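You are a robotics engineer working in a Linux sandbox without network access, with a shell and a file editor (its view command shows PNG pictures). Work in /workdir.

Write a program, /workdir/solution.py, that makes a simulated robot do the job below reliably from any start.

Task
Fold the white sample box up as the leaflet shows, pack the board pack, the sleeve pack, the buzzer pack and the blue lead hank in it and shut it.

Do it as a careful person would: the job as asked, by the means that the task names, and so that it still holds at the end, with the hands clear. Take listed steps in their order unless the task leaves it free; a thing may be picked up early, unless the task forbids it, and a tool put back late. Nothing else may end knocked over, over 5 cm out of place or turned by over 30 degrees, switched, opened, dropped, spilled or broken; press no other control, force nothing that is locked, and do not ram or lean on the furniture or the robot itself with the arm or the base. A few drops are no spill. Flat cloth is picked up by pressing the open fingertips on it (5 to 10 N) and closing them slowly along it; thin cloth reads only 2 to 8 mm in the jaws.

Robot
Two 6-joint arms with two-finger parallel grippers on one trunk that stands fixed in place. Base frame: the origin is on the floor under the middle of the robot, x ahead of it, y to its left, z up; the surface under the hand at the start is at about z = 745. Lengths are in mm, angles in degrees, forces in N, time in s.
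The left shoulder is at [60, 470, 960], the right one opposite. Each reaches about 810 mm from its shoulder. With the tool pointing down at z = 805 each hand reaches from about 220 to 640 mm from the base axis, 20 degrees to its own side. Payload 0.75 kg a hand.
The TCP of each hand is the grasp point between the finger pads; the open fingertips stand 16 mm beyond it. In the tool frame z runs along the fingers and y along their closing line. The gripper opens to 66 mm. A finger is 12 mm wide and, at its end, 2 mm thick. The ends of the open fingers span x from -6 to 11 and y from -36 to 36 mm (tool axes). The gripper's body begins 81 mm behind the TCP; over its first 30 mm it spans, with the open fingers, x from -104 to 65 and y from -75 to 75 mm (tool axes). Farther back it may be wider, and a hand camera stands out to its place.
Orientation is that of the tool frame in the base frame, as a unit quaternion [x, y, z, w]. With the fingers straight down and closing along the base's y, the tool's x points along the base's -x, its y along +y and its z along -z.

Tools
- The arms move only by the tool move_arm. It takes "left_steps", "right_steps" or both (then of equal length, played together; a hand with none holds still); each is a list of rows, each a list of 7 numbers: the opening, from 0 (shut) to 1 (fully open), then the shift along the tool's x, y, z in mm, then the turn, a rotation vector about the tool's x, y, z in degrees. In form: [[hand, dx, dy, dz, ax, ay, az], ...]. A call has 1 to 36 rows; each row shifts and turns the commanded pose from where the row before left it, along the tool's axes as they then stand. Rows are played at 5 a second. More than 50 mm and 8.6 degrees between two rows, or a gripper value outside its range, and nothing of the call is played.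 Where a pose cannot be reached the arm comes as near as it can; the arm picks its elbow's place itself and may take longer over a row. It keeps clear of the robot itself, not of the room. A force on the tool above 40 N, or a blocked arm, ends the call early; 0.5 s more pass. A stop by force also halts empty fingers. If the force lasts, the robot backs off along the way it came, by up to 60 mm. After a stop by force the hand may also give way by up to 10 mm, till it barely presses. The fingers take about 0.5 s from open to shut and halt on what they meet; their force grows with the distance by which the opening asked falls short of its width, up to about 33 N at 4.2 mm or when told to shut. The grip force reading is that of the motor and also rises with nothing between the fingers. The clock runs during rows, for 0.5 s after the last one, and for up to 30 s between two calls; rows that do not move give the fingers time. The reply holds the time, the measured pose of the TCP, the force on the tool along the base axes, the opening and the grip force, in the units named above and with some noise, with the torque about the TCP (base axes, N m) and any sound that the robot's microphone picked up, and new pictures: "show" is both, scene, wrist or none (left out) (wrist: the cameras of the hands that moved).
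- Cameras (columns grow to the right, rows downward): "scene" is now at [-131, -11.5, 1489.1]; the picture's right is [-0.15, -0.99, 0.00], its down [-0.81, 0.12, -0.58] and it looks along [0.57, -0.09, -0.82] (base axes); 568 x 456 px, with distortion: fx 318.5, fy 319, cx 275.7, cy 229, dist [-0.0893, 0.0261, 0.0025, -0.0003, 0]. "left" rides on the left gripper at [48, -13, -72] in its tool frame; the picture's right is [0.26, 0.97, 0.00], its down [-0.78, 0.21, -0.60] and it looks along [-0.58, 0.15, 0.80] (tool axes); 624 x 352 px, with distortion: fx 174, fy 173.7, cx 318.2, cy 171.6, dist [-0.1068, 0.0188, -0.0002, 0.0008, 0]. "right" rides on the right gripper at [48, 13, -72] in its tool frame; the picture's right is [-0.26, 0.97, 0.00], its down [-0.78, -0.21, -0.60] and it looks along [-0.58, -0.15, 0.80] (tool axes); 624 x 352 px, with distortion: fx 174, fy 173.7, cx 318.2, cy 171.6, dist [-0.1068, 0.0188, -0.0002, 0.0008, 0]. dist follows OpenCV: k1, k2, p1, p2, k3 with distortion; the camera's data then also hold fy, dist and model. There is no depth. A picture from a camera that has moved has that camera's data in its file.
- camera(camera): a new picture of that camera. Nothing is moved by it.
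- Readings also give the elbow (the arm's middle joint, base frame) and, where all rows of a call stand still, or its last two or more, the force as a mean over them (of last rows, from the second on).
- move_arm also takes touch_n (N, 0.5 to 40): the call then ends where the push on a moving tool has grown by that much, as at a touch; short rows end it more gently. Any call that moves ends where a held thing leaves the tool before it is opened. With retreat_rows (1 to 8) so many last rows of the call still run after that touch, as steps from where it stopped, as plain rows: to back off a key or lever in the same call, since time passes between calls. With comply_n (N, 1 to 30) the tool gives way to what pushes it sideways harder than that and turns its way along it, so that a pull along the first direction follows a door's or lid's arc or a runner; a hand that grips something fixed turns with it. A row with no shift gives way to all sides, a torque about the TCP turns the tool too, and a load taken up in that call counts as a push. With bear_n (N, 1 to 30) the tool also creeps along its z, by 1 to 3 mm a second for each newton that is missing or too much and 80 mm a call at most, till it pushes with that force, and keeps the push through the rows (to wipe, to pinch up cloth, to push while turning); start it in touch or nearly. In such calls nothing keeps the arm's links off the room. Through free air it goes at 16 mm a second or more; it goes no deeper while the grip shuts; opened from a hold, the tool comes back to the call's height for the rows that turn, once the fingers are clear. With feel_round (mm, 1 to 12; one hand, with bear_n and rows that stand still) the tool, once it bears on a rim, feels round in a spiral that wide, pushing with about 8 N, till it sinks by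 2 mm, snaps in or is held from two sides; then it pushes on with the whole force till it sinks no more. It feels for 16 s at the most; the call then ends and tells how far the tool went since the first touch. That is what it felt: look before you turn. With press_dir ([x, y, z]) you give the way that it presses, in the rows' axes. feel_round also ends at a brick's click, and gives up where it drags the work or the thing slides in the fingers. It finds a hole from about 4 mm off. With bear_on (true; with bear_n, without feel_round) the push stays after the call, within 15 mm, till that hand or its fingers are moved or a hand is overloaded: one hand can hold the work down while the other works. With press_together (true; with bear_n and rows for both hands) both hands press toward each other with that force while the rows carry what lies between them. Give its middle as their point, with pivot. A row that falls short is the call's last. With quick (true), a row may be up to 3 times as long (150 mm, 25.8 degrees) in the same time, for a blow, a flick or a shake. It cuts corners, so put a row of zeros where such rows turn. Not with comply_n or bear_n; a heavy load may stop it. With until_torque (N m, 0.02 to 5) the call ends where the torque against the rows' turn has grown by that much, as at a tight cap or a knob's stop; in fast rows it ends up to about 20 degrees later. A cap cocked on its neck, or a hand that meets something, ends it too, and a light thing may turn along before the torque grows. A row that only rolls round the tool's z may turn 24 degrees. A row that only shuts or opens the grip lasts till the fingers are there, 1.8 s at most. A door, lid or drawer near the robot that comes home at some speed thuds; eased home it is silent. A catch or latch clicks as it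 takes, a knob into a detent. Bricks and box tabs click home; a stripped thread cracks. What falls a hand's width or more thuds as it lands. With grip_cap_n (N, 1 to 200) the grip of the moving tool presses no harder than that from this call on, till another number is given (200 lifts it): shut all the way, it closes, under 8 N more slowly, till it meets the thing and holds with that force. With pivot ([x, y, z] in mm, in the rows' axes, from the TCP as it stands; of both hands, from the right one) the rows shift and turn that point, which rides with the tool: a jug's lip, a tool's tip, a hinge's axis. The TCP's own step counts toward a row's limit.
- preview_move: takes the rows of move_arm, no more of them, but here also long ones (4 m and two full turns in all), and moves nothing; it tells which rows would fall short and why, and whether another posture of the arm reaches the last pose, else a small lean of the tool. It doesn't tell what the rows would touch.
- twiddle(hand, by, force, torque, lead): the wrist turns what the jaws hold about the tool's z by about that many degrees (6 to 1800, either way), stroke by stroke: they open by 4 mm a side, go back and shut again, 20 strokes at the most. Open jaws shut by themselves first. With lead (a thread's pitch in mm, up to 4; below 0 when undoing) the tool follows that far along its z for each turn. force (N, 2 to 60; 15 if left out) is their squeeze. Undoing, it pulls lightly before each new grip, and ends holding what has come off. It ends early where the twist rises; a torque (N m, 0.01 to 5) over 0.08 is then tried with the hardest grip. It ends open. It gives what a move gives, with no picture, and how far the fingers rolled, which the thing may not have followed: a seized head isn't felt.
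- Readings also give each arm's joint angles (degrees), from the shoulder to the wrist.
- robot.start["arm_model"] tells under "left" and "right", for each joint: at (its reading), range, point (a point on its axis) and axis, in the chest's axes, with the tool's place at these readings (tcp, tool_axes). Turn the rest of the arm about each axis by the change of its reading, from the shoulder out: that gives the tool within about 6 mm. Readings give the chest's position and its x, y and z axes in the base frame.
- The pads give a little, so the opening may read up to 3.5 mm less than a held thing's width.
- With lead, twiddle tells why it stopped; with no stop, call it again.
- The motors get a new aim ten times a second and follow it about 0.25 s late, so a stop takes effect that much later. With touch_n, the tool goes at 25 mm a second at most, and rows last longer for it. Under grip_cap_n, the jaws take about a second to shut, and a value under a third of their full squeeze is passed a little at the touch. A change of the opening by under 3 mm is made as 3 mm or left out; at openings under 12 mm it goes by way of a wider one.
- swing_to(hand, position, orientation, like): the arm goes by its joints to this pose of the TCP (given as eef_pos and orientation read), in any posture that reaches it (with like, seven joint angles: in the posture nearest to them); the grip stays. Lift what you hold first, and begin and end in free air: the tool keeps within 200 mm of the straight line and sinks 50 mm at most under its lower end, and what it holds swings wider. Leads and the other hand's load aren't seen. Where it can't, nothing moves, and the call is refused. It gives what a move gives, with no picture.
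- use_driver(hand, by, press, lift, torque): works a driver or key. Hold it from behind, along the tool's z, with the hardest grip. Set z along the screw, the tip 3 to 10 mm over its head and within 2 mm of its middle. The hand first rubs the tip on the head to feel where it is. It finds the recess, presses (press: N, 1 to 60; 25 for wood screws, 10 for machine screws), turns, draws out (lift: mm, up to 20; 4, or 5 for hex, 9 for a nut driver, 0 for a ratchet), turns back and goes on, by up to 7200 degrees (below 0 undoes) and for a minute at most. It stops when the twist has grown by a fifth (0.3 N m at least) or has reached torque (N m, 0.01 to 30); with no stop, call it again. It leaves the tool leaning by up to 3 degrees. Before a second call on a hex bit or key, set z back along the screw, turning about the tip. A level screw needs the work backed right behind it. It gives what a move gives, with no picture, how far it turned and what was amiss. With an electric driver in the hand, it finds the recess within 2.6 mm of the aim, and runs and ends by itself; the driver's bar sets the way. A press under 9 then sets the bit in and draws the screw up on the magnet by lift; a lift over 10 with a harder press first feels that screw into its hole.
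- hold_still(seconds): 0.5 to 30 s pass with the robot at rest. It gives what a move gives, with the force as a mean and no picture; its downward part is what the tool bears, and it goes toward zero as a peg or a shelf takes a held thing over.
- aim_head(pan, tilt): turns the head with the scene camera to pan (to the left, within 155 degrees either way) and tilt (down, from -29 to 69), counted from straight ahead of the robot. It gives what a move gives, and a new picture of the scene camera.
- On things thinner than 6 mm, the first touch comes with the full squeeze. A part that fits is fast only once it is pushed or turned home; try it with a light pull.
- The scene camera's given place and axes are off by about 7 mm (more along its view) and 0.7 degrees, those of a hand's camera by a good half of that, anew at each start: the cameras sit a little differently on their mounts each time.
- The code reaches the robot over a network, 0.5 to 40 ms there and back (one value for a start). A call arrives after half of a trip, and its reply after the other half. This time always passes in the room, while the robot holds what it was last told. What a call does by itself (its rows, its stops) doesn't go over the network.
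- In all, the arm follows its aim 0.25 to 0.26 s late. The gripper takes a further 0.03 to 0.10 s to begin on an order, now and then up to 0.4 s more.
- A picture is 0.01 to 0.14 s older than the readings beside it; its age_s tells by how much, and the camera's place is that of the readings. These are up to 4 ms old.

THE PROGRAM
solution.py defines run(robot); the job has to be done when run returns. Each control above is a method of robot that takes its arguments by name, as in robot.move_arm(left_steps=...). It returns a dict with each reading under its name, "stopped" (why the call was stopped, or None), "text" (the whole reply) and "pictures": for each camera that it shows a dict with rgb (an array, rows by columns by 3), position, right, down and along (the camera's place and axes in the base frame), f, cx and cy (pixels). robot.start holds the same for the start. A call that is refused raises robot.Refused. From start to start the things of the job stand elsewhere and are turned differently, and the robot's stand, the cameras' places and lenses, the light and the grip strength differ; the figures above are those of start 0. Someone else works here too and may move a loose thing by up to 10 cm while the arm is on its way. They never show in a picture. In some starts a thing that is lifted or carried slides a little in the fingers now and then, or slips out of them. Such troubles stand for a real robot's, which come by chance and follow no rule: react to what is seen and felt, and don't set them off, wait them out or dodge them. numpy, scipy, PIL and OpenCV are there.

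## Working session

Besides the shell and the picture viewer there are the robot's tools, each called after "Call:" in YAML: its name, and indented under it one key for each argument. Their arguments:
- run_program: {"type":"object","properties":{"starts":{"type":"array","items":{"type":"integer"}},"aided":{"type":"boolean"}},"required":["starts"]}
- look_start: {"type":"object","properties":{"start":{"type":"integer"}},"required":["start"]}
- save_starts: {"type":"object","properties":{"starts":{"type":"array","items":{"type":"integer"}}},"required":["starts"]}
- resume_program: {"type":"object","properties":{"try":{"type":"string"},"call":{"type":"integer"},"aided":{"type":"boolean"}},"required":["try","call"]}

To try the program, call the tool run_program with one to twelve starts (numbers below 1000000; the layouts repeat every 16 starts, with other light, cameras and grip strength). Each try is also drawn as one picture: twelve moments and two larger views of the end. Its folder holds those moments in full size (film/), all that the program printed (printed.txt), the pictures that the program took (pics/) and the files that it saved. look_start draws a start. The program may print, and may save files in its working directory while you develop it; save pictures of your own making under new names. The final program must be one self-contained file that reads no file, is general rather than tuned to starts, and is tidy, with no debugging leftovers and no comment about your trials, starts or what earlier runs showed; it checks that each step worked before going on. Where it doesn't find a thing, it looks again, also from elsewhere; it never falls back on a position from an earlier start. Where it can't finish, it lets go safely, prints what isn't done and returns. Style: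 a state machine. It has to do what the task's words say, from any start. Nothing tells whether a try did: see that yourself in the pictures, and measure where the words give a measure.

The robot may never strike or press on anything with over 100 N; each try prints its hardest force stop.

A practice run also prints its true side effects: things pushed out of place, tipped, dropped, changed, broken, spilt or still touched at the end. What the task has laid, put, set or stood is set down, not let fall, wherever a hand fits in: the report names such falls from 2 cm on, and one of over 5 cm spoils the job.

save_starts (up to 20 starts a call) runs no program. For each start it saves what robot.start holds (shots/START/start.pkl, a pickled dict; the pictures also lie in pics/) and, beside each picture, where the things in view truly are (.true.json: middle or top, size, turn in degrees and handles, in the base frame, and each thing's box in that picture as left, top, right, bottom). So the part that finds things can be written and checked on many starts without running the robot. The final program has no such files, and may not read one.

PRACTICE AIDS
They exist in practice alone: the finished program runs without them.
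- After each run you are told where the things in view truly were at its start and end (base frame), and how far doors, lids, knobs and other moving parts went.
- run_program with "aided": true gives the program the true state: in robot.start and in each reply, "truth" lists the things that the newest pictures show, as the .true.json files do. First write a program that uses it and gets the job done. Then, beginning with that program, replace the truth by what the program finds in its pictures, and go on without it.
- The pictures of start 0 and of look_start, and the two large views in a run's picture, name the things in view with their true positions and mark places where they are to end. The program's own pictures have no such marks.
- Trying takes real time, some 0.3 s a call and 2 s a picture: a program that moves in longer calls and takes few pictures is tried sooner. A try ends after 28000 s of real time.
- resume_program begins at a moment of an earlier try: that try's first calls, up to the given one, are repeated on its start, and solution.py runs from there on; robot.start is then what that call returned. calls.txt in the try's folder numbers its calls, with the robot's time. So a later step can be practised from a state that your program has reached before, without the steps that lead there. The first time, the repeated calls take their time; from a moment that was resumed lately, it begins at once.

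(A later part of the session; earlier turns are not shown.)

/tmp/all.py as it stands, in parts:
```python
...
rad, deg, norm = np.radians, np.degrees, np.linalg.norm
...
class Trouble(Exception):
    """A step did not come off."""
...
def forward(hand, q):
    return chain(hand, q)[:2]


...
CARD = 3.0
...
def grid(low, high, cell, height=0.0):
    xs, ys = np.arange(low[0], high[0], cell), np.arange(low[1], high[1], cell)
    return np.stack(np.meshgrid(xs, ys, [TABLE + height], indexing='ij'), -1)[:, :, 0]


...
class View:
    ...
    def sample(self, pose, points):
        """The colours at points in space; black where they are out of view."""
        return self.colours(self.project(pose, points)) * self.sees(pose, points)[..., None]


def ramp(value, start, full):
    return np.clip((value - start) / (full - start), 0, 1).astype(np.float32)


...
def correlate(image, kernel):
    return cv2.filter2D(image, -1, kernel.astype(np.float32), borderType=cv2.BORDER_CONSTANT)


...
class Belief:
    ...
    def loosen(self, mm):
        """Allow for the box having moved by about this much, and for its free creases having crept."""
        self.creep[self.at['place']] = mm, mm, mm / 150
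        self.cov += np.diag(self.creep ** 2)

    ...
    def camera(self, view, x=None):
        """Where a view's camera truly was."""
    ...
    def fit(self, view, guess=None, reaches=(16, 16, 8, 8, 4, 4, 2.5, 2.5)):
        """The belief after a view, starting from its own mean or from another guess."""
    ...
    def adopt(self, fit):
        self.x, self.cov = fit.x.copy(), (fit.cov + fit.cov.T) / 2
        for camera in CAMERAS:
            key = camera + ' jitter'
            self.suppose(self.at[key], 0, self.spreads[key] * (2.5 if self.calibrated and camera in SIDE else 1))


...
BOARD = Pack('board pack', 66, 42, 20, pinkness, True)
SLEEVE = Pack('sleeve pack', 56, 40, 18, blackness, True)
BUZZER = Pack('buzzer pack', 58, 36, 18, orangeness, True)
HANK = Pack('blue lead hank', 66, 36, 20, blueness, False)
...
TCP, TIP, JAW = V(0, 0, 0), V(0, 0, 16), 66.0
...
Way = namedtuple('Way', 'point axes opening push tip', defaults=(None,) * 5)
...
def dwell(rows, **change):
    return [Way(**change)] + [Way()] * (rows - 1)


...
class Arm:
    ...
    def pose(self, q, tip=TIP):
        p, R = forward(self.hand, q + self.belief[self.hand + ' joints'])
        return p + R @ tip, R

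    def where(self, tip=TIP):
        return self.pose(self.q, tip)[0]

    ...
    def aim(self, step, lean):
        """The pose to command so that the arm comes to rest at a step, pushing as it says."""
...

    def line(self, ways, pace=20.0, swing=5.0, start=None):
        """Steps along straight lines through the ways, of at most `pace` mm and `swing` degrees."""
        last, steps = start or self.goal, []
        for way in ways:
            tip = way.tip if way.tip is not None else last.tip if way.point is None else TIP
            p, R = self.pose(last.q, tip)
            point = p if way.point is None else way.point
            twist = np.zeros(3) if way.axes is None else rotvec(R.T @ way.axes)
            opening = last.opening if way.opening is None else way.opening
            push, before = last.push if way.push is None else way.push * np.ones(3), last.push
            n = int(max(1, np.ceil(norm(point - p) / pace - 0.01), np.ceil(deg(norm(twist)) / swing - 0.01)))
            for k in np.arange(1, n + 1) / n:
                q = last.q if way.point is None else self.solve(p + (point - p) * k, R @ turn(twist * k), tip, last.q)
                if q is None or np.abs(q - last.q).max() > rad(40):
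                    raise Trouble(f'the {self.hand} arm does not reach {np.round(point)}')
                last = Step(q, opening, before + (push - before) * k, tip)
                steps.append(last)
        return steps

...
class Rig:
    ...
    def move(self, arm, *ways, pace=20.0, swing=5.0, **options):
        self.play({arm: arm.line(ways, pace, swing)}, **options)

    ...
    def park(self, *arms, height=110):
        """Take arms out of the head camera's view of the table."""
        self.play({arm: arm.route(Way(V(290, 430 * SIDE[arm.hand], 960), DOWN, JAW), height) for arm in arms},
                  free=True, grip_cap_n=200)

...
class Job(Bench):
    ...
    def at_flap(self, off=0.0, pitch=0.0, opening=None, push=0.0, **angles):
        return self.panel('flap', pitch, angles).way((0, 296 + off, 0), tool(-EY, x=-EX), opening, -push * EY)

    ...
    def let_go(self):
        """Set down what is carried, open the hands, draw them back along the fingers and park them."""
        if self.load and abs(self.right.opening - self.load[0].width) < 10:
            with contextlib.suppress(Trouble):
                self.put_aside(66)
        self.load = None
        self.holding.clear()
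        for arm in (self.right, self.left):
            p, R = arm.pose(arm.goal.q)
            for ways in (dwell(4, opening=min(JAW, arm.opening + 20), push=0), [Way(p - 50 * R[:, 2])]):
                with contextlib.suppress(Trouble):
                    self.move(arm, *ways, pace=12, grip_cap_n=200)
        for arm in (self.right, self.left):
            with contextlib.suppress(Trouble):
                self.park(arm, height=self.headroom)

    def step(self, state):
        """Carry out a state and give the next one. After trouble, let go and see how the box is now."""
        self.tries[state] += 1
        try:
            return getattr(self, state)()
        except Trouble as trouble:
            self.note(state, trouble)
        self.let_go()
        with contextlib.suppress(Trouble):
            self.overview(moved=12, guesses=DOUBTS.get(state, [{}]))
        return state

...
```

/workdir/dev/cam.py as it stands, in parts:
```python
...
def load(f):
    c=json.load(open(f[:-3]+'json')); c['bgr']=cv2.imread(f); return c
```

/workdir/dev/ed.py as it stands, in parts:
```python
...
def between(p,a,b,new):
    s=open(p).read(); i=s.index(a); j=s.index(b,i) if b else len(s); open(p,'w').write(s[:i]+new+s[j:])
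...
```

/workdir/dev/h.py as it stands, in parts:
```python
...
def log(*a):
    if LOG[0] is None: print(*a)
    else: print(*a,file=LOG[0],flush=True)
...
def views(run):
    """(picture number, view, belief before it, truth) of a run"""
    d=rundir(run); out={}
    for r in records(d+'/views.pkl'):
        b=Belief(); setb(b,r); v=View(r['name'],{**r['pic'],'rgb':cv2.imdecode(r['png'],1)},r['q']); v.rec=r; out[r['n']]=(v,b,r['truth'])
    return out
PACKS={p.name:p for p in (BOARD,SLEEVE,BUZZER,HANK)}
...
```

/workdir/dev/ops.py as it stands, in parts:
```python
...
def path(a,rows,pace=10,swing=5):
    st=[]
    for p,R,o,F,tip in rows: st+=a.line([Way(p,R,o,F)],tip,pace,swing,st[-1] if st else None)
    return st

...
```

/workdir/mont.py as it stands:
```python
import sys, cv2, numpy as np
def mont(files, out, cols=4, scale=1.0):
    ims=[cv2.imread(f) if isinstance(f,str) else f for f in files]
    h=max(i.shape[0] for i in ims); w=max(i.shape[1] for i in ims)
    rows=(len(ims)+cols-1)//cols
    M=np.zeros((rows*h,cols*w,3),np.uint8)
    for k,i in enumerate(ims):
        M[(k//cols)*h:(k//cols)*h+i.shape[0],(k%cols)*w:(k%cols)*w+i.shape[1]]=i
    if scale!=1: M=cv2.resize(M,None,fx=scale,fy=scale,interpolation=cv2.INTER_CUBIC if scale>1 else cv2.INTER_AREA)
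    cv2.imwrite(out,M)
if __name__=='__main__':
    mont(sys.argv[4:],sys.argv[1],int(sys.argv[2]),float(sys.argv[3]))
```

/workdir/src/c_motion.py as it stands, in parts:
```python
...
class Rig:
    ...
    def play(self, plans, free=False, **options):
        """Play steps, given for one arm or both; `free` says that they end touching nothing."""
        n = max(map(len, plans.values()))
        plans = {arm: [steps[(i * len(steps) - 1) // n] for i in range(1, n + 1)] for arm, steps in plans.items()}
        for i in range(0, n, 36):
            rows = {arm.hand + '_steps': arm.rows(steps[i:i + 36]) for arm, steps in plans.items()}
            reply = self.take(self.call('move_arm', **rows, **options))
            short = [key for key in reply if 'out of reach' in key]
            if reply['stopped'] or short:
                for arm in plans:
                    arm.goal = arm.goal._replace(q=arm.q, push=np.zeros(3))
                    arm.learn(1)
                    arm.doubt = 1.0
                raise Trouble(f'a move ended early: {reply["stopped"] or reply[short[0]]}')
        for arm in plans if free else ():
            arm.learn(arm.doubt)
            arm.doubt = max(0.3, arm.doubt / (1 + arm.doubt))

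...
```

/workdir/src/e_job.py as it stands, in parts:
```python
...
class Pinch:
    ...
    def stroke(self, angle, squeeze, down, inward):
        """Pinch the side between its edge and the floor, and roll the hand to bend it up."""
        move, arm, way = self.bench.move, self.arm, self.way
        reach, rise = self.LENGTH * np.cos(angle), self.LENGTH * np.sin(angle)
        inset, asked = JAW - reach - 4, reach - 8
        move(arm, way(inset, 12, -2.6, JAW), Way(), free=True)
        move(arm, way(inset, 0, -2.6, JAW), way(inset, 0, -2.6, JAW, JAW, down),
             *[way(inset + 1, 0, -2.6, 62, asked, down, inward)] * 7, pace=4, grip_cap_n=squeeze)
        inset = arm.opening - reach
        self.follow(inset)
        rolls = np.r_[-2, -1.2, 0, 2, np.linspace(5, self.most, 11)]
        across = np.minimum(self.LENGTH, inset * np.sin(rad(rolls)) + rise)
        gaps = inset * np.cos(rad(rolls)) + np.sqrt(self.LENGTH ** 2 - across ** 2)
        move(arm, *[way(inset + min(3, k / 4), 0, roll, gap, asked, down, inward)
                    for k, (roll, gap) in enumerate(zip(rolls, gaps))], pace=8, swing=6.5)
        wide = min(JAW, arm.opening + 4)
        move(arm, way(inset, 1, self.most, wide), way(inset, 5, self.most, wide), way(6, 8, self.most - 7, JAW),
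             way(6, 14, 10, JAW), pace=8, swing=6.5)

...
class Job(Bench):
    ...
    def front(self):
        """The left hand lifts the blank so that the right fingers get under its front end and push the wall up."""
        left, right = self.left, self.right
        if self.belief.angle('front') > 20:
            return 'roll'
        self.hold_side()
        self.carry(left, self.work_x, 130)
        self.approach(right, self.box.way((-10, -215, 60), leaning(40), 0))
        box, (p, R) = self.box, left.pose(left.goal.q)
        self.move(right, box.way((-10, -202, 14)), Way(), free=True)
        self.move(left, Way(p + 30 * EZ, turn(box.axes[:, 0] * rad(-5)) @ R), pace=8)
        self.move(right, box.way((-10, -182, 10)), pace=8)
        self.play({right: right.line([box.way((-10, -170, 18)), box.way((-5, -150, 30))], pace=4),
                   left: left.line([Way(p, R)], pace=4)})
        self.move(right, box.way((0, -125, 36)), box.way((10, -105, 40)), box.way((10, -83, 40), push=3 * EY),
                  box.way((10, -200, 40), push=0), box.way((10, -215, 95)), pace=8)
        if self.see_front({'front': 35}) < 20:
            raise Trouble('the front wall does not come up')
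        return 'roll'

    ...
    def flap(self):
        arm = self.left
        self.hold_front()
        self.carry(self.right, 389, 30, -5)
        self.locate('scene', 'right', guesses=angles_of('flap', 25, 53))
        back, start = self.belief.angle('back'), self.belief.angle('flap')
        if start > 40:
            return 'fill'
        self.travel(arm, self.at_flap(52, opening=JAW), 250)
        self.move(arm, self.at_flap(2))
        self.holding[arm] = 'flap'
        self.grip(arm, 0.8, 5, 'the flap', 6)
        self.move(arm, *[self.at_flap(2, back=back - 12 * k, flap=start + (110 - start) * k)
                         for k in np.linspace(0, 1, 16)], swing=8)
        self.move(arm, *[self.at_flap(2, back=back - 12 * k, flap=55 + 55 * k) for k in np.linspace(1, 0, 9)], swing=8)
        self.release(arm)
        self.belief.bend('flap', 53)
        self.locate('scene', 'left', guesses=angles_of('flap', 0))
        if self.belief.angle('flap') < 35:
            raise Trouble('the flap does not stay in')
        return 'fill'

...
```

View /tmp/o.png

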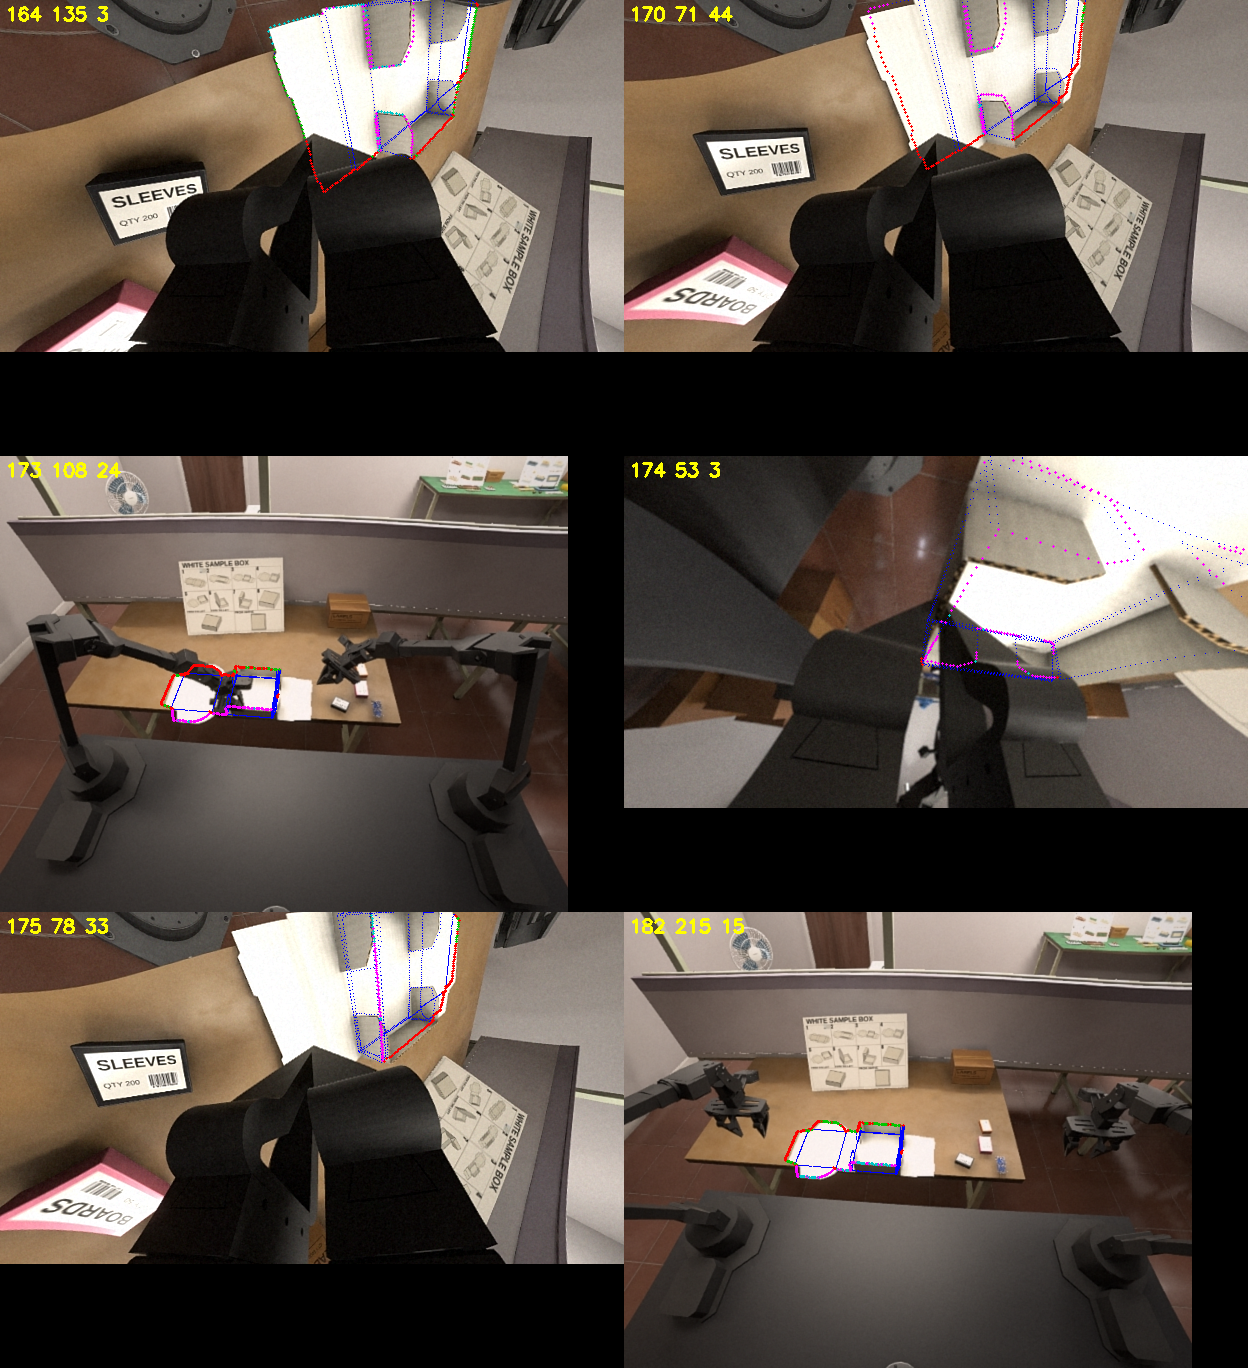

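```bash
cd /workdir && for s in 0 5 1 8; do echo "-- $s"; grep -A60 -m1 "TROUBLE" runs/054_start$s/log.txt | grep -E "TROUBLE| [lr] \[" | cut -c1-110 | awk 'NR<9 || / r /' | head -14; done; grep "hold_front:1254" runs/054_start*/log.txt | cut -c1-150
```

```text
-- 0
TROUBLE in sides call 104: a move ended early: stopped in row 9 (left hand): the force on the tool passed its 
[108] let_go:1649 r [ -88.6 -638.1  219.4] lag [0. 0. 0.] o 66.1 F 2 ls=80 rs=74
[109] let_go:1649 r [ -82.6 -637.5  261.6] lag [-2.9 -0.8  3.2] o 66.1 F 9 ls=80 rs=74
[110] let_go:1649 l [-96.8   9.3   5.5] lag [ 2.3  0.6 -0.1] o 27.0 F 2 ls=55 rs=74
[111] let_go:1649 l [-97.2   8.7  59.5] lag [ 1.   2.6 -3.8] o 26.6 F 11 ls=42 rs=74
[112] park:797 r [ -84.  -638.2  214.8] lag [-1.5 -0.2  0.1] o 66.1 F 7 ls=42 rs=74
[113] park:797 l [-101.3  220.9  216.8] lag [ 1.9  0.6 -2. ] o 65.7 F 12 ls=42 rs=74
[117] raise_side:1199 l [-74.1   9.2  60. ] lag [-2.4  0.8 -2. ] o 65.7 F 6 ls=42 rs=74 rw?=1
[130] pin:1263 r [   0.6 -195.3   66.3] lag [-0.6  0.3  3.7] o 60.0 F 6 ls=75 rs=74 rw?=1
[132] pin:1264 r [   0.2 -178.7   10. ] lag [-0.2 -1.3  4. ] o 60.0 F 14 ls=75 rs=74 rw?=1
[133] pin:1265 r [  -0.  -178.4    5.2] lag [ 0.  -1.6 -0.2] o 59.7 F 13 ls=75 rs=74 rw?=1
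-- 5
TROUBLE in sides call 70: a move ended early: stopped in row 15 (left hand): the force on the tool passed its 
[74] let_go:1649 r [-104.1 -634.2  216.1] lag [ 1.8  1.6 -1.1] o 66.0 F 2 ls=56 rs=75
[75] let_go:1649 r [-101.5 -633.7  263.9] lag [-0.9  1.1  1.1] o 66.0 F 9 ls=56 rs=75
[76] let_go:1649 l [-65.    6.3   7.8] lag [ 0.5  0.7 -2.9] o 63.6 F 8 ls=28 rs=75
[77] let_go:1649 l [-51.5   9.8  63.1] lag [ 2.8 -0.3 -2.5] o 65.6 F 9 ls=28 rs=75
[78] park:797 r [-102.3 -634.3  214.2] lag [-0.   1.7  0.8] o 66.0 F 7 ls=28 rs=75
[79] park:797 l [-102.2  227.7  217.7] lag [ 3.2 -0.3 -2.7] o 65.6 F 14 ls=28 rs=75
[83] raise_side:1199 l [-77.3  10.   57.9] lag [ 0.8 -0.   0.1] o 65.6 F 6 ls=28 rs=75
[96] pin:1263 r [   0.1 -195.    65.4] lag [-0.1  0.   4.6] o 60.0 F 8 ls=75 rs=74
[98] pin:1264 r [   0.8 -179.9   13.1] lag [-0.8 -0.1  0.9] o 60.0 F 14 ls=75 rs=74
[99] pin:1265 r [   0.7 -179.4    5.6] lag [-0.7 -0.6 -0.6] o 59.6 F 8 ls=75 rs=74
-- 1
TROUBLE in flap call 257: a move ended early: row 16 (row 16: the arm would meet the other arm; short by 2.0 m
[261] let_go:1649 r [ -3.1 -79.4  23.3] lag [-0.5  1.5 -1.8] o 28.1 F 6 ls=90 rs=90 fw=90 bw=24 lid=32 flap=10
[262] let_go:1649 r [ -6.9 -80.7  31.1] lag [0. 0. 0.] o 28.1 F 11 ls=90 rs=90 fw=90 bw=24 lid=32 flap=105 lw=
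[263] let_go:1649 l [  0.2 191.8 150.5] lag [-0.4  0.4  0.4] o 21.8 F 8 ls=90 rs=90 fw=90 bw=24 lid=32 flap=90
[264] park:797 r [ -7.6 -80.8  39.9] lag [0. 0. 0.] o 28.1 F 14 ls=90 rs=90 fw=90 bw=24 lid=32 flap=90 lw=88 r
[265] park:797 l [-132.4  388.7  215.3] lag [ 0.   1.1 -0.5] o 65.9 F 7 ls=90 rs=90 fw=90 bw=34 lid?=32 flap=5
[268] hold_front:1254 r [  2.7 -69.3 104.9] lag [ -2.7  -6.4 -23.4] o 40.0 F 19 ls=90 rs=90 fw=90 bw=34 lid?=3
[270] hold_front:1255 r [ -0.2 -76.3  21.8] lag [ 0.2  0.6 -0.3] o 40.0 F 6 ls=90 rs=90 fw=90 bw=34 lid=25 fla
[271] hold_front:1256 r [ -0.1 -76.8  21.2] lag [0.1 1.1 0.3] o 8.1 F 6 ls=90 rs=90 fw=90 bw=34 lid=25 flap=50
[272] carry:909 r [ -0.3 -82.3  22.1] lag [ 0.9 -0.  -0.6] o 8.1 F 20 ls=90 rs=90 fw=90 bw=34 lid=25 flap=50 l
[276] carry:909 r [  -0.7 -118.3   22.4] lag [ 0.1 -0.4 -0.9] o 8.1 F 18 ls=90 rs=90 fw=90 bw=34 lid=25 flap?=
[278] release:1272 r [-12.7 -76.8  75.7] lag [ 1.5 -1.  -0.3] o 30.3 F 7 ls=90 rs=90 fw=90 bw=35 lid=25 flap?=
[280] pick:977 r [ -72.6 -188.8   87.2] lag [ 0.  -0.9 -2.3] o 65.9 F 13 ls=90 rs=90 fw=90 bw=35 lid?=25 flap=
[282] pick:990 r [ -73.8 -185.9   36. ] lag [ 0.7 -1.2 -0.1] o 65.9 F 6 ls=90 rs=90 fw=90 bw=35 lid?=25 flap=5
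-- 8
TROUBLE in clear call 44: a move ended early: stopped in row 6 (right hand): the held thing left the tool; the
[48] let_go:1649 r [ 134.7 -289.5   28.8] lag [-0.2 -0.1 -0.5] o 30.1 F 6 
[49] let_go:1649 r [ 126.8 -298.    61.6] lag [ 0.9  2.4 16.9] o 30.1 F 9 
[50] let_go:1649 l [-229.2  218.3  217.1] lag [ 2.4 -1.5 -2. ] o 66.0 F 5 
[51] let_go:1649 l [-225.6  218.9  265.7] lag [-1.2 -2.1 -0.6] o 66.0 F 9 
[52] park:797 r [ -14.3 -617.6  210.1] lag [-0.8  0.2  5. ] o 66.0 F 14 
[53] park:797 l [-225.3  217.1  215. ] lag [-1.6 -1.   0.1] o 66.0 F 7 
[57] pick:977 r [ 142.9 -233.    83.1] lag [ 2.5 -1.2  2. ] o 66.0 F 34 
[59] pick:990 r [ 141.7 -234.7   35.4] lag [ 0.4 -0.8  1.8] o 66.0 F 9 
[60] pick:991 r [ 143.6 -234.9    5.6] lag [-1.4 -0.6 -0.5] o 66.0 F 8 
[61] pick:994 r [ 142.6 -235.     3.8] lag [-0.4 -0.5  1.4] o 41.9 F 8 
[62] hover:1015 r [ -15.  -563.6   26.9] lag [-2.9 -2.9  1.2] o 41.9 F 15 
[63] set_down:1022 r [ -14.4 -564.7   12. ] lag [-3.4 -1.9  0. ] o 41.9 F 9 
[64] set_down:1023 r [ -18.3 -566.2    0.5] lag [-2.9 -2.2 -0.4] o 41.9 F 13 
runs/054_start0/log.txt:[217] hold_front:1254 r [  0.8 -76.3  80. ] lag [-0.8  0.6  1.5] o 40.7 F 21 ls=90 rs=90 fw=90
runs/054_start0/log.txt:[218] hold_front:1254 SEE right (89, 1) [377.9  25.2  -0.9] err [1.5 1.  0.1] fw=90/90 rs=89/90 ls=89/90
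runs/054_start1/log.txt:[209] hold_front:1254 r [ -0.4 -75.3  82.8] lag [ 0.4 -0.4 -1.3] o 39.6 F 20 ls=90 rs=90 fw=90
runs/054_start1/log.txt:[210] hold_front:1254 SEE right (77, 0) [374.8  20.7  -0.9] err [-3.  -1.7 -0.3] fw=90/90 rs=88/90 ls=89/90
runs/054_start1/log.txt:[268] hold_front:1254 r [  2.7 -69.3 104.9] lag [ -2.7  -6.4 -23.4] o 40.0 F 19 ls=90 rs=90 fw=90 bw=34 lid?=32 flap?=50 lw=88
runs/054_start1/log.txt:[269] hold_front:1254 SEE right (49, 13) [388.5  36.7  -4.6] err [-1.5 -0.3 -0.1] fw=90/90 bw=35/34 lid=25/32 flap=-1/50 rs=89
runs/054_start3/log.txt:[217] hold_front:1254 r [ -0.5 -73.5  78.6] lag [ 0.5 -2.2  2.9] o 39.5 F 25 ls=90 rs=90 fw=90
runs/054_start3/log.txt:[218] hold_front:1254 SEE right (57, 1) [403.1  24.3  -0.1] err [ 0.3  2.3 -0.1] fw=90/90 rs=88/90 rbe=88/88 ls=90/90
runs/054_start4/log.txt:[212] hold_front:1254 r [  0.7 -76.7  80.3] lag [-0.7  1.   1.2] o 40.3 F 22 ls=90 rs=90 fw=90
runs/054_start4/log.txt:[213] hold_front:1254 SEE right (88, 0) [375.6  21.8  -1. ] err [ 2.8  0.6 -0.1] fw=90/90 rs=89/90 ls=89/90
runs/054_start5/log.txt:[183] hold_front:1254 r [ -0.4 -75.8  82.3] lag [ 0.4  0.1 -0.8] o 39.6 F 21 ls=90 rs=89 fw=90
runs/054_start5/log.txt:[184] hold_front:1254 SEE right (77, 0) [376.3  21.5  -1. ] err [ 0.5 -3.5 -0.3] fw=90/90 rs=88/89 ls=89/90 lbe=86/85
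runs/054_start6/log.txt:[198] hold_front:1254 r [ -2.2 -75.1  81.8] lag [ 2.2 -0.6 -0.3] o 39.8 F 21 ls=90 rs=90 fw=90
runs/054_start6/log.txt:[199] hold_front:1254 SEE right (51, 0) [376.8  21.4  -0.8] err [-2.4 -4.6 -0.8] fw=90/90 rs=89/90 ls=89/90
runs/054_start6/log.txt:[257] hold_front:1254 r [ -1.4 -76.2  79.7] lag [1.4 0.5 1.8] o 39.4 F 17 ls=90 rs=90 fw=90 bw=41 lid?=27 flap?=-3 lw=88 rw?=8
runs/054_start6/log.txt:[258] hold_front:1254 SEE right (42, 0) [388.1  27.9  -4.6] err [-1.7 -4.5 -1. ] fw=90/90 bw=40/41 lid=27/27 flap=-4/-3 rs=90/
runs/054_start7/log.txt:[178] hold_front:1254 r [  2.3 -76.2  82.2] lag [-2.3  0.5 -0.7] o 39.6 F 22 ls=90 rs=90 fw=90
runs/054_start7/log.txt:[179] hold_front:1254 SEE right (78, 1) [374.7  21.8  -0.9] err [-4.5  2.8  0.4] fw=90/90 rs=89/90 ls=89/90
runs/054_start8/log.txt:[211] hold_front:1254 r [ -0.8 -76.2  80.1] lag [0.8 0.5 1.4] o 39.4 F 23 ls=89 rs=90 fw=90
runs/054_start8/log.txt:[212] hold_front:1254 SEE right (102, 2) [378.4  23.2  -0.5] err [-3.4 -2.8  0.2] fw=90/90 rs=90/90 ls=89/89
```

```bash
cd /workdir && for s in 0 1 3 4 5 6 7 8; do echo "-- $s"; grep -E "stroke:111[07]|stroke:1120|fold_over:1128" runs/054_start$s/log.txt | awk '{$1=""; print}' | sed -E 's/ (rw|lw|fw|bw|lid|flap)\??=[-0-9]+//g; s/stroke:1110 l \[[^]]*\] lag \[[^]]*\]/P/; s/stroke:1117 l/R/; s/stroke:1120 l \[[^]]*\] lag \[[^]]*\] o [0-9.]+ F [0-9]+/->/; s/fold_over:1128 l/FO/' | tr '\n' ' ' | sed 's/ P /\nP /g; s/ FO /\nFO /g' | tr -s ' '; echo; done
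```

```text
-- 0

P o 60.0 F 19 R [67.9 7.5 -1.8] lag [7.1 2.5 6.4] o 41.4 F 19 rs=21 -> rs=21 
P o 58.5 F 20 rs=21 R [68.8 7.9 2.8] lag [4.3 2.1 1.7] o 43.7 F 23 rs=84 -> rs=40 
FO [87.9 10.2 3. ] lag [-3.8 -0.2 0. ] o 1.9 F 20 rs=89 
P o 59.3 F 19 rs=75 R [-65.9 9.1 -0.7] lag [-9.7 0.9 5.3] o 41.0 F 29 ls=7 rs=75 -> ls=7 rs=75 
P o 59.3 F 19 ls=7 rs=74 R [-67.7 8.8 3.7] lag [-7.7 1.2 0.9] o 52.1 F 40 ls=66 rs=74 -> ls=29 rs=74 
FO [-94.6 10. 5.3] lag [0. 0. 0.] o 15.2 F 4 ls=69 rs=74 
FO [-91. 10. 4.1] lag [ 6.9 -0. -1.1] o 1.9 F 20 ls=90 rs=74 
-- 1

P o 60.7 F 25 R [65.5 7.5 -0.6] lag [8.8 2.5 5.1] o 41.1 F 20 rs=15 -> rs=15 
P o 58.5 F 22 rs=15 R [66.3 4.3 3.2] lag [8.7 5.7 1.4] o 44.8 F 23 rs=68 -> rs=33 
FO [87.5 9.5 4.7] lag [-3.3 0.5 -1.7] o 1.9 F 10 rs=89 
P o 59.9 F 21 rs=75 R [-62.8 8.2 0.3] lag [-12.3 1.8 4.3] o 42.9 F 25 ls=22 rs=75 -> ls=22 rs=75 
P o 57.0 F 21 ls=22 rs=75 R [-62. 7.8 3.8] lag [-12.1 2.2 0.7] o 42.2 F 28 ls=93 rs=74 -> ls=45 rs=74 
FO [-90. 9.8 4.8] lag [ 5.8 0.2 -1.8] o 1.9 F 18 ls=90 rs=74 
-- 3

P o 59.3 F 27 R [-66.7 8. 6.3] lag [-9. 2. -1.9] o 54.1 F 36 ls=50 -> ls=20 
P o 57.4 F 23 ls=20 R [-64.9 7.8 6. ] lag [-9.8 2.2 -1.6] o 47.3 F 36 ls=76 -> ls=36 
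FO [-89. 9.3 5.5] lag [ 4.9 0.7 -2.5] o 1.9 F 20 ls=89 
P o 60.4 F 30 ls=72 rs=1 R [69.6 8.7 -1.6] lag [5. 1.3 6.1] o 41.0 F 20 ls=72 rs=22 -> ls=72 rs=22 
P o 61.2 F 20 ls=72 rs=22 R [64.3 9.2 0.1] lag [5.6 0.8 4.4] o 37.8 F 22 ls=72 rs=104 -> ls=72 rs=51 
FO [88. 10.4 5. ] lag [-3.9 -0.4 -2. ] o 2.1 F 18 ls=72 rs=90 
-- 4

P o 60.3 F 20 R [64.2 6. -1.7] lag [10.5 4. 6.2] o 41.2 F 19 rs=18 -> rs=18 
P o 58.0 F 22 rs=18 R [68.6 5.9 2.8] lag [6.1 4.1 1.8] o 45.8 F 24 rs=78 -> rs=37 
FO [88.8 9.4 2.7] lag [-4.7 0.6 0.3] o 2.0 F 17 rs=88 
P o 58.9 F 23 rs=75 R [-66. 10.1 2.3] lag [-10.1 -0.1 2.3] o 53.1 F 38 ls=58 rs=75 -> ls=25 rs=75 
P o 57.7 F 21 ls=25 rs=74 R [-62.8 11.8 -1.5] lag [-9.8 -1.8 6.1] o 36.0 F 32 ls=103 rs=74 -> ls=50 rs=74 
FO [-90.2 11.7 3.5] lag [ 6.1 -1.7 -0.5] o 2.0 F 19 ls=90 rs=74 
-- 5

P o 58.4 F 23 R [68.3 4.5 -0. ] lag [8.3 5.5 4.6] o 40.4 F 18 rs=14 -> rs=14 
P o 58.4 F 24 rs=14 R [69.7 4.6 3.6] lag [5.9 5.4 0.9] o 45.2 F 21 rs=67 -> rs=30 
FO [89.2 8. 5.2] lag [-5.1 2. -2.2] o 2.0 F 21 rs=87 
P o 62.0 F 20 rs=75 R [-64.5 7. 4.9] lag [0. 0. 0.] o 55.2 F 14 ls=56 rs=75 
FO [-89.4 9.5 4.9] lag [ 5.3 0.5 -1.9] o 2.0 F 19 ls=89 rs=74 
-- 6

P o 59.3 F 21 R [-64.6 9.3 -1.7] lag [-11.1 0.7 6.2] o 39.8 F 27 ls=13 -> ls=13 
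P o 57.7 F 22 ls=13 R [-68.3 5.5 2.3] lag [-8.2 4.5 2.3] o 45.2 F 24 ls=67 -> ls=33 
FO [-90.4 11. 3.9] lag [ 6.2 -1. -0.9] o 2.3 F 15 ls=87 
P o 59.3 F 27 ls=74 rs=1 R [68.9 6.4 -2. ] lag [6.8 3.6 6.5] o 39.8 F 19 ls=74 rs=18 -> ls=74 rs=18 
P o 58.9 F 22 ls=74 rs=19 R [69.8 6.7 2.4] lag [3.7 3.3 2.2] o 43.7 F 22 ls=74 rs=72 -> ls=73 rs=33 
FO [86.7 10.7 2.9] lag [-2.6 -0.7 0.1] o 2.3 F 17 ls=73 rs=89 
-- 7

P o 59.8 F 25 R [-68. 9.7 5.8] lag [-7.2 0.3 -1.5] o 55.4 F 38 ls=47 -> ls=18 
P o 59.6 F 26 ls=18 R [-64.7 8.9 5.4] lag [-7.9 1.1 -1.1] o 50.8 F 37 ls=70 -> ls=32 
FO [-87.6 9.6 5.8] lag [ 3.5 0.4 -2.8] o 1.9 F 20 ls=89 
P o 60.1 F 22 ls=70 R [67.4 8.8 -1.6] lag [7.5 1.2 6.2] o 41.2 F 18 ls=70 rs=18 -> ls=70 rs=18 
P o 57.8 F 23 ls=70 rs=18 R [70.3 7.6 2.5] lag [4.1 2.4 2.1] o 43.4 F 22 ls=69 rs=73 -> ls=69 rs=34 
FO [87.4 11.6 3.9] lag [-3.3 -1.6 -0.9] o 1.9 F 16 ls=69 rs=89 
-- 8

P o 61.1 F 21 R [-65.3 10. -1.7] lag [-8.6 -0. 6.2] o 40.6 F 31 ls=3 -> ls=3 
P o 60.5 F 20 ls=3 R [-65.4 8.5 3.8] lag [-9. 1.5 0.7] o 52.7 F 32 ls=57 -> ls=24 
P o 43.7 F 18 ls=45 R [-73.2 10. 1.9] lag [-13.9 -0. 2.6] o 37.2 F 36 ls=95 -> ls=46 rs=1 
FO [-90.3 9.9 4.1] lag [ 6.1 0.1 -1.1] o 1.9 F 20 ls=90 rs=1 
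P o 61.1 F 24 ls=72 rs=1 R [66.6 6.2 -2.4] lag [7.3 3.8 6.9] o 41.9 F 17 ls=72 rs=18 -> ls=72 rs=18 
P o 58.0 F 28 ls=72 rs=19 R [69.1 5.2 2.3] lag [4.6 4.8 2.3] o 43.4 F 21 ls=71 rs=73 -> ls=71 rs=33 
FO [88.3 9.2 2.6] lag [-4.2 0.8 0.4] o 1.9 F 21 ls=71 rs=89 
```

```bash
cd /workdir && python3 - <<'EOF'
import sys; sys.path.insert(0,'dev'); from ed import *
sub(E,("""        self.move(arm, *[self.at_flap(2, back=back - 12 * k, flap=start + (110 - start) * k)
                         for k in np.linspace(0, 1, 16)], swing=8)
        self.move(arm, *[self.at_flap(2, back=back - 12 * k, flap=55 + 55 * k) for k in np.linspace(1, 0, 9)], swing=8)
""","""        for relaxed, stages in ((start, np.linspace(0, 1, 16)), (55, np.linspace(1, 0, 9))):
            self.move(arm, *[self.at_flap(2, back=back + (16 - back) * k, flap=relaxed + (110 - relaxed) * k)
                             for k in stages], swing=8)
"""),
("""        move(arm, *[way(inset + min(3, k / 4), 0, roll, gap, asked, down, inward)
""","""        move(arm, *[way(inset + min(3, k / 4), 0, roll, gap, asked, down - max(0, k - 8) * 0.7, inward)
"""),
("""                   left: left.line([Way(p, R)], pace=4)})
""","""                   left: left.line([Way(p, R)], pace=4)})
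        if left.lag()[2] < -9:
            raise Trouble('the box has slid in the left hand')
"""))
between(C,"            short = [key for key","        for arm in plans if free","""            short = [key for key in reply if 'out of reach' in key]
            if reply['stopped'] or short:
                self.halt(self.arms.values() if reply['stopped'] else plans, plans if 'force' in reply['text'] else ())
                raise Trouble(f'a move ended early: {reply["stopped"] or reply[short[0]]}')
""")
EOF
python3 - <<'EOF'
import pickle
r=pickle.load(open('/workdir/shots/0/start.pkl','rb')); print(r.keys()); print(r['text'][:600])
EOF
grep -h TROUBLE runs/05[34]*/log.txt | cut -c1-330 | grep early
```

```text
dict_keys(['stopped', 'text', 'time', 'left_eef_pos', 'left_orientation', 'left_contact_force', 'left_wrist_torque', 'left_opening', 'left_gripper_force', 'left_joint angles', 'left_elbow', 'right_eef_pos', 'right_orientation', 'right_contact_force', 'right_wrist_torque', 'right_opening', 'right_gripper_force', 'right_joint angles', 'right_elbow', 'chest position', 'chest axes', 'head pan, tilt', 'pictures', 'arm_model'])
time: 0.0
left_eef_pos: [390.9, 147.2, 973.7]
left_orientation: [0.001, 1.0, 0.005, -0.005]
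left_contact_force: [-0.5, 0.3, 0.3]
left_wrist_torque: [-0.01, -0.01, -0.04]
left_opening: 66.1
left_gripper_force: 0.2
left_joint angles: [44.3, 22.1, 0.0, 75.9, 0.0, 82.8, 44.2]
left_elbow: [180.1, 353.1, 1215.0]
right_eef_pos: [364.1, -206.2, 1049.4]
right_orientation: [-0.001, 1.0, -0.003, -0.004]
right_contact_force: [-0.4, -1.0, 0.7]
right_wrist_torque: [0.0, -0.01, 0.0]
right_opening: 66.1
right_gripper_force: 0.1
right_joint angles: [41.0, 8.8, 0.0, 80.8, 0.0, 91.0, 40.8]
right_elbow: [139.1, -
TROUBLE in lock call 183: a move ended early: stopped in row 5 (right hand): the force on the tool passed its limit at 46 N (the readings are from after the stop); the commanded pose is now the measured one [1351, 733, 727]
TROUBLE in sides call 70: a move ended early: stopped in row 15 (left hand): the force on the tool passed its limit at 40 N (the readings are from after the stop); the commanded pose is now the measured one [1129, 1116, 1024, 733, 727]
TROUBLE in sides call 104: a move ended early: stopped in row 9 (left hand): the force on the tool passed its limit at 40 N (the readings are from after the stop); the commanded pose is now the measured one [1220, 1205, 1128, 790, 784]
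TROUBLE in flap call 257: a move ended early: row 16 (row 16: the arm would meet the other arm; short by 2.0 mm and 3.0 degrees) [1532, 790, 784]
TROUBLE in roll call 172: a move ended early: stopped in row 2 (left hand): the force on the tool passed its limit at 40 N (the readings are from after the stop); the commanded pose is now the measured one [1401, 909, 790, 784]
TROUBLE in sides call 70: a move ended early: stopped in row 15 (left hand): the force on the tool passed its limit at 40 N (the readings are from after the stop); the commanded pose is now the measured one [1220, 1207, 1117, 790, 784]
TROUBLE in clear call 44: a move ended early: stopped in row 6 (right hand): the held thing left the tool; the commanded pose is now the measured one [1188, 1030, 1015, 790, 784]
```

```bash
cd /workdir && python3 - <<'EOF'
import sys; sys.path.insert(0,'dev'); from ed import *
between(C,"            short = [key for key","        for arm in plans if free","""            stopped, short = reply['stopped'], [reply[key] for key in reply if 'out of reach' in key]
            if stopped or short:
                for arm in self.arms.values() if stopped else plans:
                    arm.halt(settled=not stopped or (arm in plans and 'force' in stopped))
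                raise Trouble(f'a move ended early: {stopped or short[0]}')
""")
sub(C,("""    def line(self, ways,""","""    def halt(self, settled):
        \"\"\"A move has ended early. Unless the arm has settled since, its command is the pose that it reads.\"\"\"
        self.goal, self.doubt = self.goal._replace(q=self.q, push=np.zeros(3)), 1.0
        self.command = self.aim(self.goal, self.lean) if settled else forward(self.hand, self.q)

    def line(self, ways,"""))
between(Z,"        for arm in (self.right, self.left):\n            p, R","    def step","""        for arm in (self.right, self.left):
            with contextlib.suppress(Trouble):
                self.move(arm, *dwell(4, opening=min(JAW, arm.opening + 20), push=0), grip_cap_n=200)
        for arm in sorted((self.right, self.left), key=lambda arm: -arm.where()[2]):
            p, R = arm.pose(arm.goal.q)
            with contextlib.suppress(Trouble):
                self.move(arm, Way(p - 50 * R[:, 2]), pace=12, free=True)
            with contextlib.suppress(Trouble):
                self.park(arm, height=self.headroom)

""")
EOF
cat > /tmp/t.py <<'EOF'
import sys; sys.path.insert(0,'/workdir/dev')
from h import *
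def inbox(b,v,pack,cell=1.5):
    x,y,yaw=b['place']; pts=grid((x-125,y-115),(x+125,y+115),cell,CARD+pack.height*(1 if pack.labelled else .7))
    c=v.sample(b.camera(v),pts); fl=v.sample(b.camera(v),grid((x-75,y-65),(x+75,y+65),4,CARD)).reshape(-1,3)
    g=fl[:,1]; lo,hi=np.percentile(g,[55,85]); floor=np.median(fl[(g>=lo)&(g<=hi)],0)
    d=np.log((c+.03)/(floor+.03)); r,g,bl=np.moveaxis(d,-1,0)
    col={BOARD:ramp(r+.7*bl-1.7*g,.15,.45)*ramp(bl-g,-.1,.1),BUZZER:ramp(r-bl,.4,1)*ramp(g-bl,0,.3),HANK:ramp(bl-r,.15,.6),SLEEVE:ramp(g,-.4,-1)*ramp(abs(r-bl),.5,.25)}[pack]*(c[...,1]>0)
    reach=np.arange(-int(52/cell),int(52/cell)+1)*cell; X,Y=np.meshgrid(reach,reach,indexing='ij'); S=[]; yaws=rad(np.arange(0,180,3*cell))
    for a in yaws:
        out=np.maximum(np.abs(X*np.cos(a)+Y*np.sin(a))-pack.length/2,np.abs(Y*np.cos(a)-X*np.sin(a))-pack.width/2)
        inner=ramp(out,cell/2-IN,-cell/2-IN); near,far=(ramp(out,e+cell/2,e-cell/2)-inner for e in (OUT,8)); inner,near,far=(k/k.sum() for k in (inner,near,far))
        S.append(correlate(col,near-inner) if pack.labelled else correlate(col,inner-far))
    S=np.array(S)*((abs(pts[...,0]-x)<72)&(abs(pts[...,1]-y)<62)); k=np.unravel_index(S.argmax(),S.shape)
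    return pts[k[1:]][:2],deg(yaws[k[0]]),S[k],col
IN,OUT=float(sys.argv[1]),float(sys.argv[2]); ims=[]
for run in ('054_start0','054_start1','054_start3','054_start4','054_start7','054_start8'):
    for n,(v,b,t) in views(run).items():
        if not v.rec['site'].startswith('check_in'): continue
        b.loosen(5); b.adopt(b.fit(v)); o=[]
        for p in PACKS.values():
            q,a,s,col=inbox(b,v,p); T=v.rec['all'].get(p.name); inside=T['centre'][2]>756.5
            o.append(f'{s:.2f} '+(f'{(q-T["centre"][:2]).round()} {(a-T["yaw"]+90)%180-90:.0f}' if inside else '(absent)'))
        print(run[-1],n,*[f'{x:24}' for x in o])
EOF
python3 /tmp/t.py 3 1
```

```text
0 285 0.69 [ 3. -0.] 0         0.42 (absent)            0.01 (absent)            0.00 (absent)           
0 296 0.68 [ 3. -1.] 0         0.74 [ 2. -0.] 1         0.06 (absent)            0.00 (absent)           
0 307 0.63 [ 2. -1.] 0         0.48 [ 90. -55.] -84     0.62 [ 3. -1.] 1         0.00 (absent)           
0 318 0.03 [-5. -1.] 9         0.62 [ 0. -1.] 1         0.27 [-0. -1.] 1         0.49 [ 2. -1.] 4        
1 290 0.73 [-1. -1.] 1         0.44 (absent)            0.00 (absent)            0.00 (absent)           
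1 301 0.62 [ 0. -1.] 1         0.68 [-2. -1.] -4        0.08 (absent)            0.00 (absent)           
1 312 0.70 [-1. -2.] 1         0.44 [89.  0.] 73        0.77 [-2. -1.] 1         0.00 (absent)           
1 323 0.24 [-2. -2.] 6         0.60 [-3. -2.] -4        0.30 [-2. -2.] 0         0.48 [-2. -3.] 0        
3 285 0.73 [1. 3.] 2           0.39 (absent)            0.02 (absent)            0.00 (absent)           
3 296 0.40 [1. 4.] -0          0.65 [1. 3.] -2          0.04 (absent)            0.00 (absent)           
3 307 0.49 [1. 3.] -0          0.43 [89.  2.] 74        0.74 [2. 3.] 1           0.00 (absent)           
3 318 0.18 [1. 2.] 4           0.54 [0. 2.] -2          0.28 [1. 2.] 1           0.45 [1. 3.] 2          
4 280 0.77 [5. 2.] 1           0.34 (absent)            0.00 (absent)            0.00 (absent)           
4 291 0.67 [6. 1.] 1           0.65 [4. 2.] -2          0.06 (absent)            0.00 (absent)           
4 302 0.53 [5. 1.] 1           0.50 [ 93. -54.] -88     0.62 [4. 1.] 1           0.00 (absent)           
4 313 0.21 [ 18. -38.] 6       0.58 [ 3. -1.] 2         0.25 [3. 1.] 1           0.50 [5. 2.] 1          
4 328 0.64 [5. 2.] 1           0.46 [100.  -4.] 11      0.50 [5. 1.] 1           0.50 [6. 2.] 1          
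7 246 0.63 [-4.  4.] 1         0.38 (absent)            0.00 (absent)            0.00 (absent)           
7 257 0.49 [-3.  4.] 1         0.65 [-4.  4.] 1         0.06 (absent)            0.00 (absent)           
7 268 0.69 [-4.  4.] 1         0.46 [ 82. -48.] 73      0.56 [-1.  5.] 1         0.00 (absent)           
7 279 0.13 [-9. -5.] -17       0.57 [-4.  2.] 1         0.19 [-5.  4.] 1         0.41 [-2.  3.] -2       
8 279 0.70 [-1. -2.] 2         0.47 (absent)            0.00 (absent)            0.00 (absent)           
8 290 0.52 [-0. -4.] 2         0.66 [ 1. -3.] -2        0.05 (absent)            0.00 (absent)           
8 301 0.69 [-1. -4.] 1         0.50 [ 85. -54.] -88     0.52 [-1. -2.] 1         0.00 (absent)           
8 312 0.15 [-7. -4.] 6         0.53 [-2. -3.] 2         0.17 [-5. -4.] 1         0.41 [-1. -2.] -2       
```

```bash
cd /workdir && sed -i 's|^    reach=np.arange(-int(52/cell)|    if pack.labelled: col=cv2.morphologyEx(col.astype("f4"),cv2.MORPH_TOPHAT,np.ones((int(TH/cell),)*2))\n    reach=np.arange(-int(52/cell)|; s|^IN,OUT=float(sys.argv\[1\]),float(sys.argv\[2\])|IN,OUT,TH=map(float,sys.argv[1:4])|' /tmp/t.py && python3 /tmp/t.py 3 1 14 | cut -c1-110
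```

```text
0 285 0.69 [ 3. -0.] 0         0.11 (absent)            0.01 (absent)            0.00 (absent)           
0 296 0.61 [ 3. -1.] 0         0.73 [ 2. -0.] 1         0.05 (absent)            0.00 (absent)           
0 307 0.63 [ 2. -1.] 0         0.17 [69. -7.] -4        0.62 [ 3. -1.] 1         0.00 (absent)           
0 318 0.03 [-5. -1.] 9         0.52 [ 0. -1.] 1         0.26 [-0. -1.] 1         0.49 [ 2. -1.] 4        
1 290 0.73 [-1. -1.] 1         0.11 (absent)            0.00 (absent)            0.00 (absent)           
1 301 0.49 [-1. -1.] 1         0.62 [-2. -1.] -4        0.03 (absent)            0.00 (absent)           
1 312 0.70 [-1. -2.] 1         0.15 [54. -3.] -4        0.77 [-2. -1.] 1         0.00 (absent)           
1 323 0.24 [-2. -2.] 6         0.45 [-3. -2.] 1         0.30 [-2. -2.] 0         0.48 [-2. -3.] 0        
3 285 0.73 [1. 3.] 2           0.16 (absent)            0.02 (absent)            0.00 (absent)           
3 296 0.37 [1. 4.] -0          0.60 [1. 3.] -2          0.04 (absent)            0.00 (absent)           
3 307 0.49 [1. 3.] -0          0.21 [ 72. -50.] 20      0.74 [2. 3.] 1           0.00 (absent)           
3 318 0.18 [1. 2.] 4           0.39 [0. 2.] 3           0.27 [1. 2.] 1           0.45 [1. 3.] 2          
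4 280 0.77 [5. 2.] 1           0.15 (absent)            0.00 (absent)            0.00 (absent)           
4 291 0.54 [6. 1.] 1           0.64 [4. 2.] -2          0.03 (absent)            0.00 (absent)           
4 302 0.53 [5. 1.] 1           0.21 [74.  1.] -88       0.62 [4. 1.] 1           0.00 (absent)           
4 313 0.21 [ 18. -38.] 6       0.51 [ 3. -1.] 2         0.25 [3. 1.] 1           0.50 [5. 2.] 1          
4 328 0.64 [5. 2.] 1           0.24 [98. -5.] 2         0.50 [5. 1.] 1           0.50 [6. 2.] 1          
7 246 0.63 [-4.  4.] 1         0.15 (absent)            0.00 (absent)            0.00 (absent)           
7 257 0.49 [-3.  4.] 1         0.61 [-4.  4.] 1         0.05 (absent)            0.00 (absent)           
7 268 0.69 [-4.  4.] 1         0.16 [51. 12.] -89       0.56 [-1.  5.] 1         0.00 (absent)           
7 279 0.13 [-9. -5.] -17       0.50 [-4.  2.] 1         0.19 [-5.  4.] 1         0.41 [-2.  3.] -2       
8 279 0.70 [-1. -2.] 2         0.13 (absent)            0.00 (absent)            0.00 (absent)           
8 290 0.42 [-0. -4.] 2         0.60 [ 1. -3.] -2        0.03 (absent)            0.00 (absent)           
8 301 0.69 [-1. -4.] 1         0.20 [64. -4.] -2        0.52 [-1. -2.] 1         0.00 (absent)           
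8 312 0.15 [-7. -4.] 6         0.49 [-4. -3.] 2         0.17 [-5. -4.] 1         0.41 [-1. -2.] -2       
```

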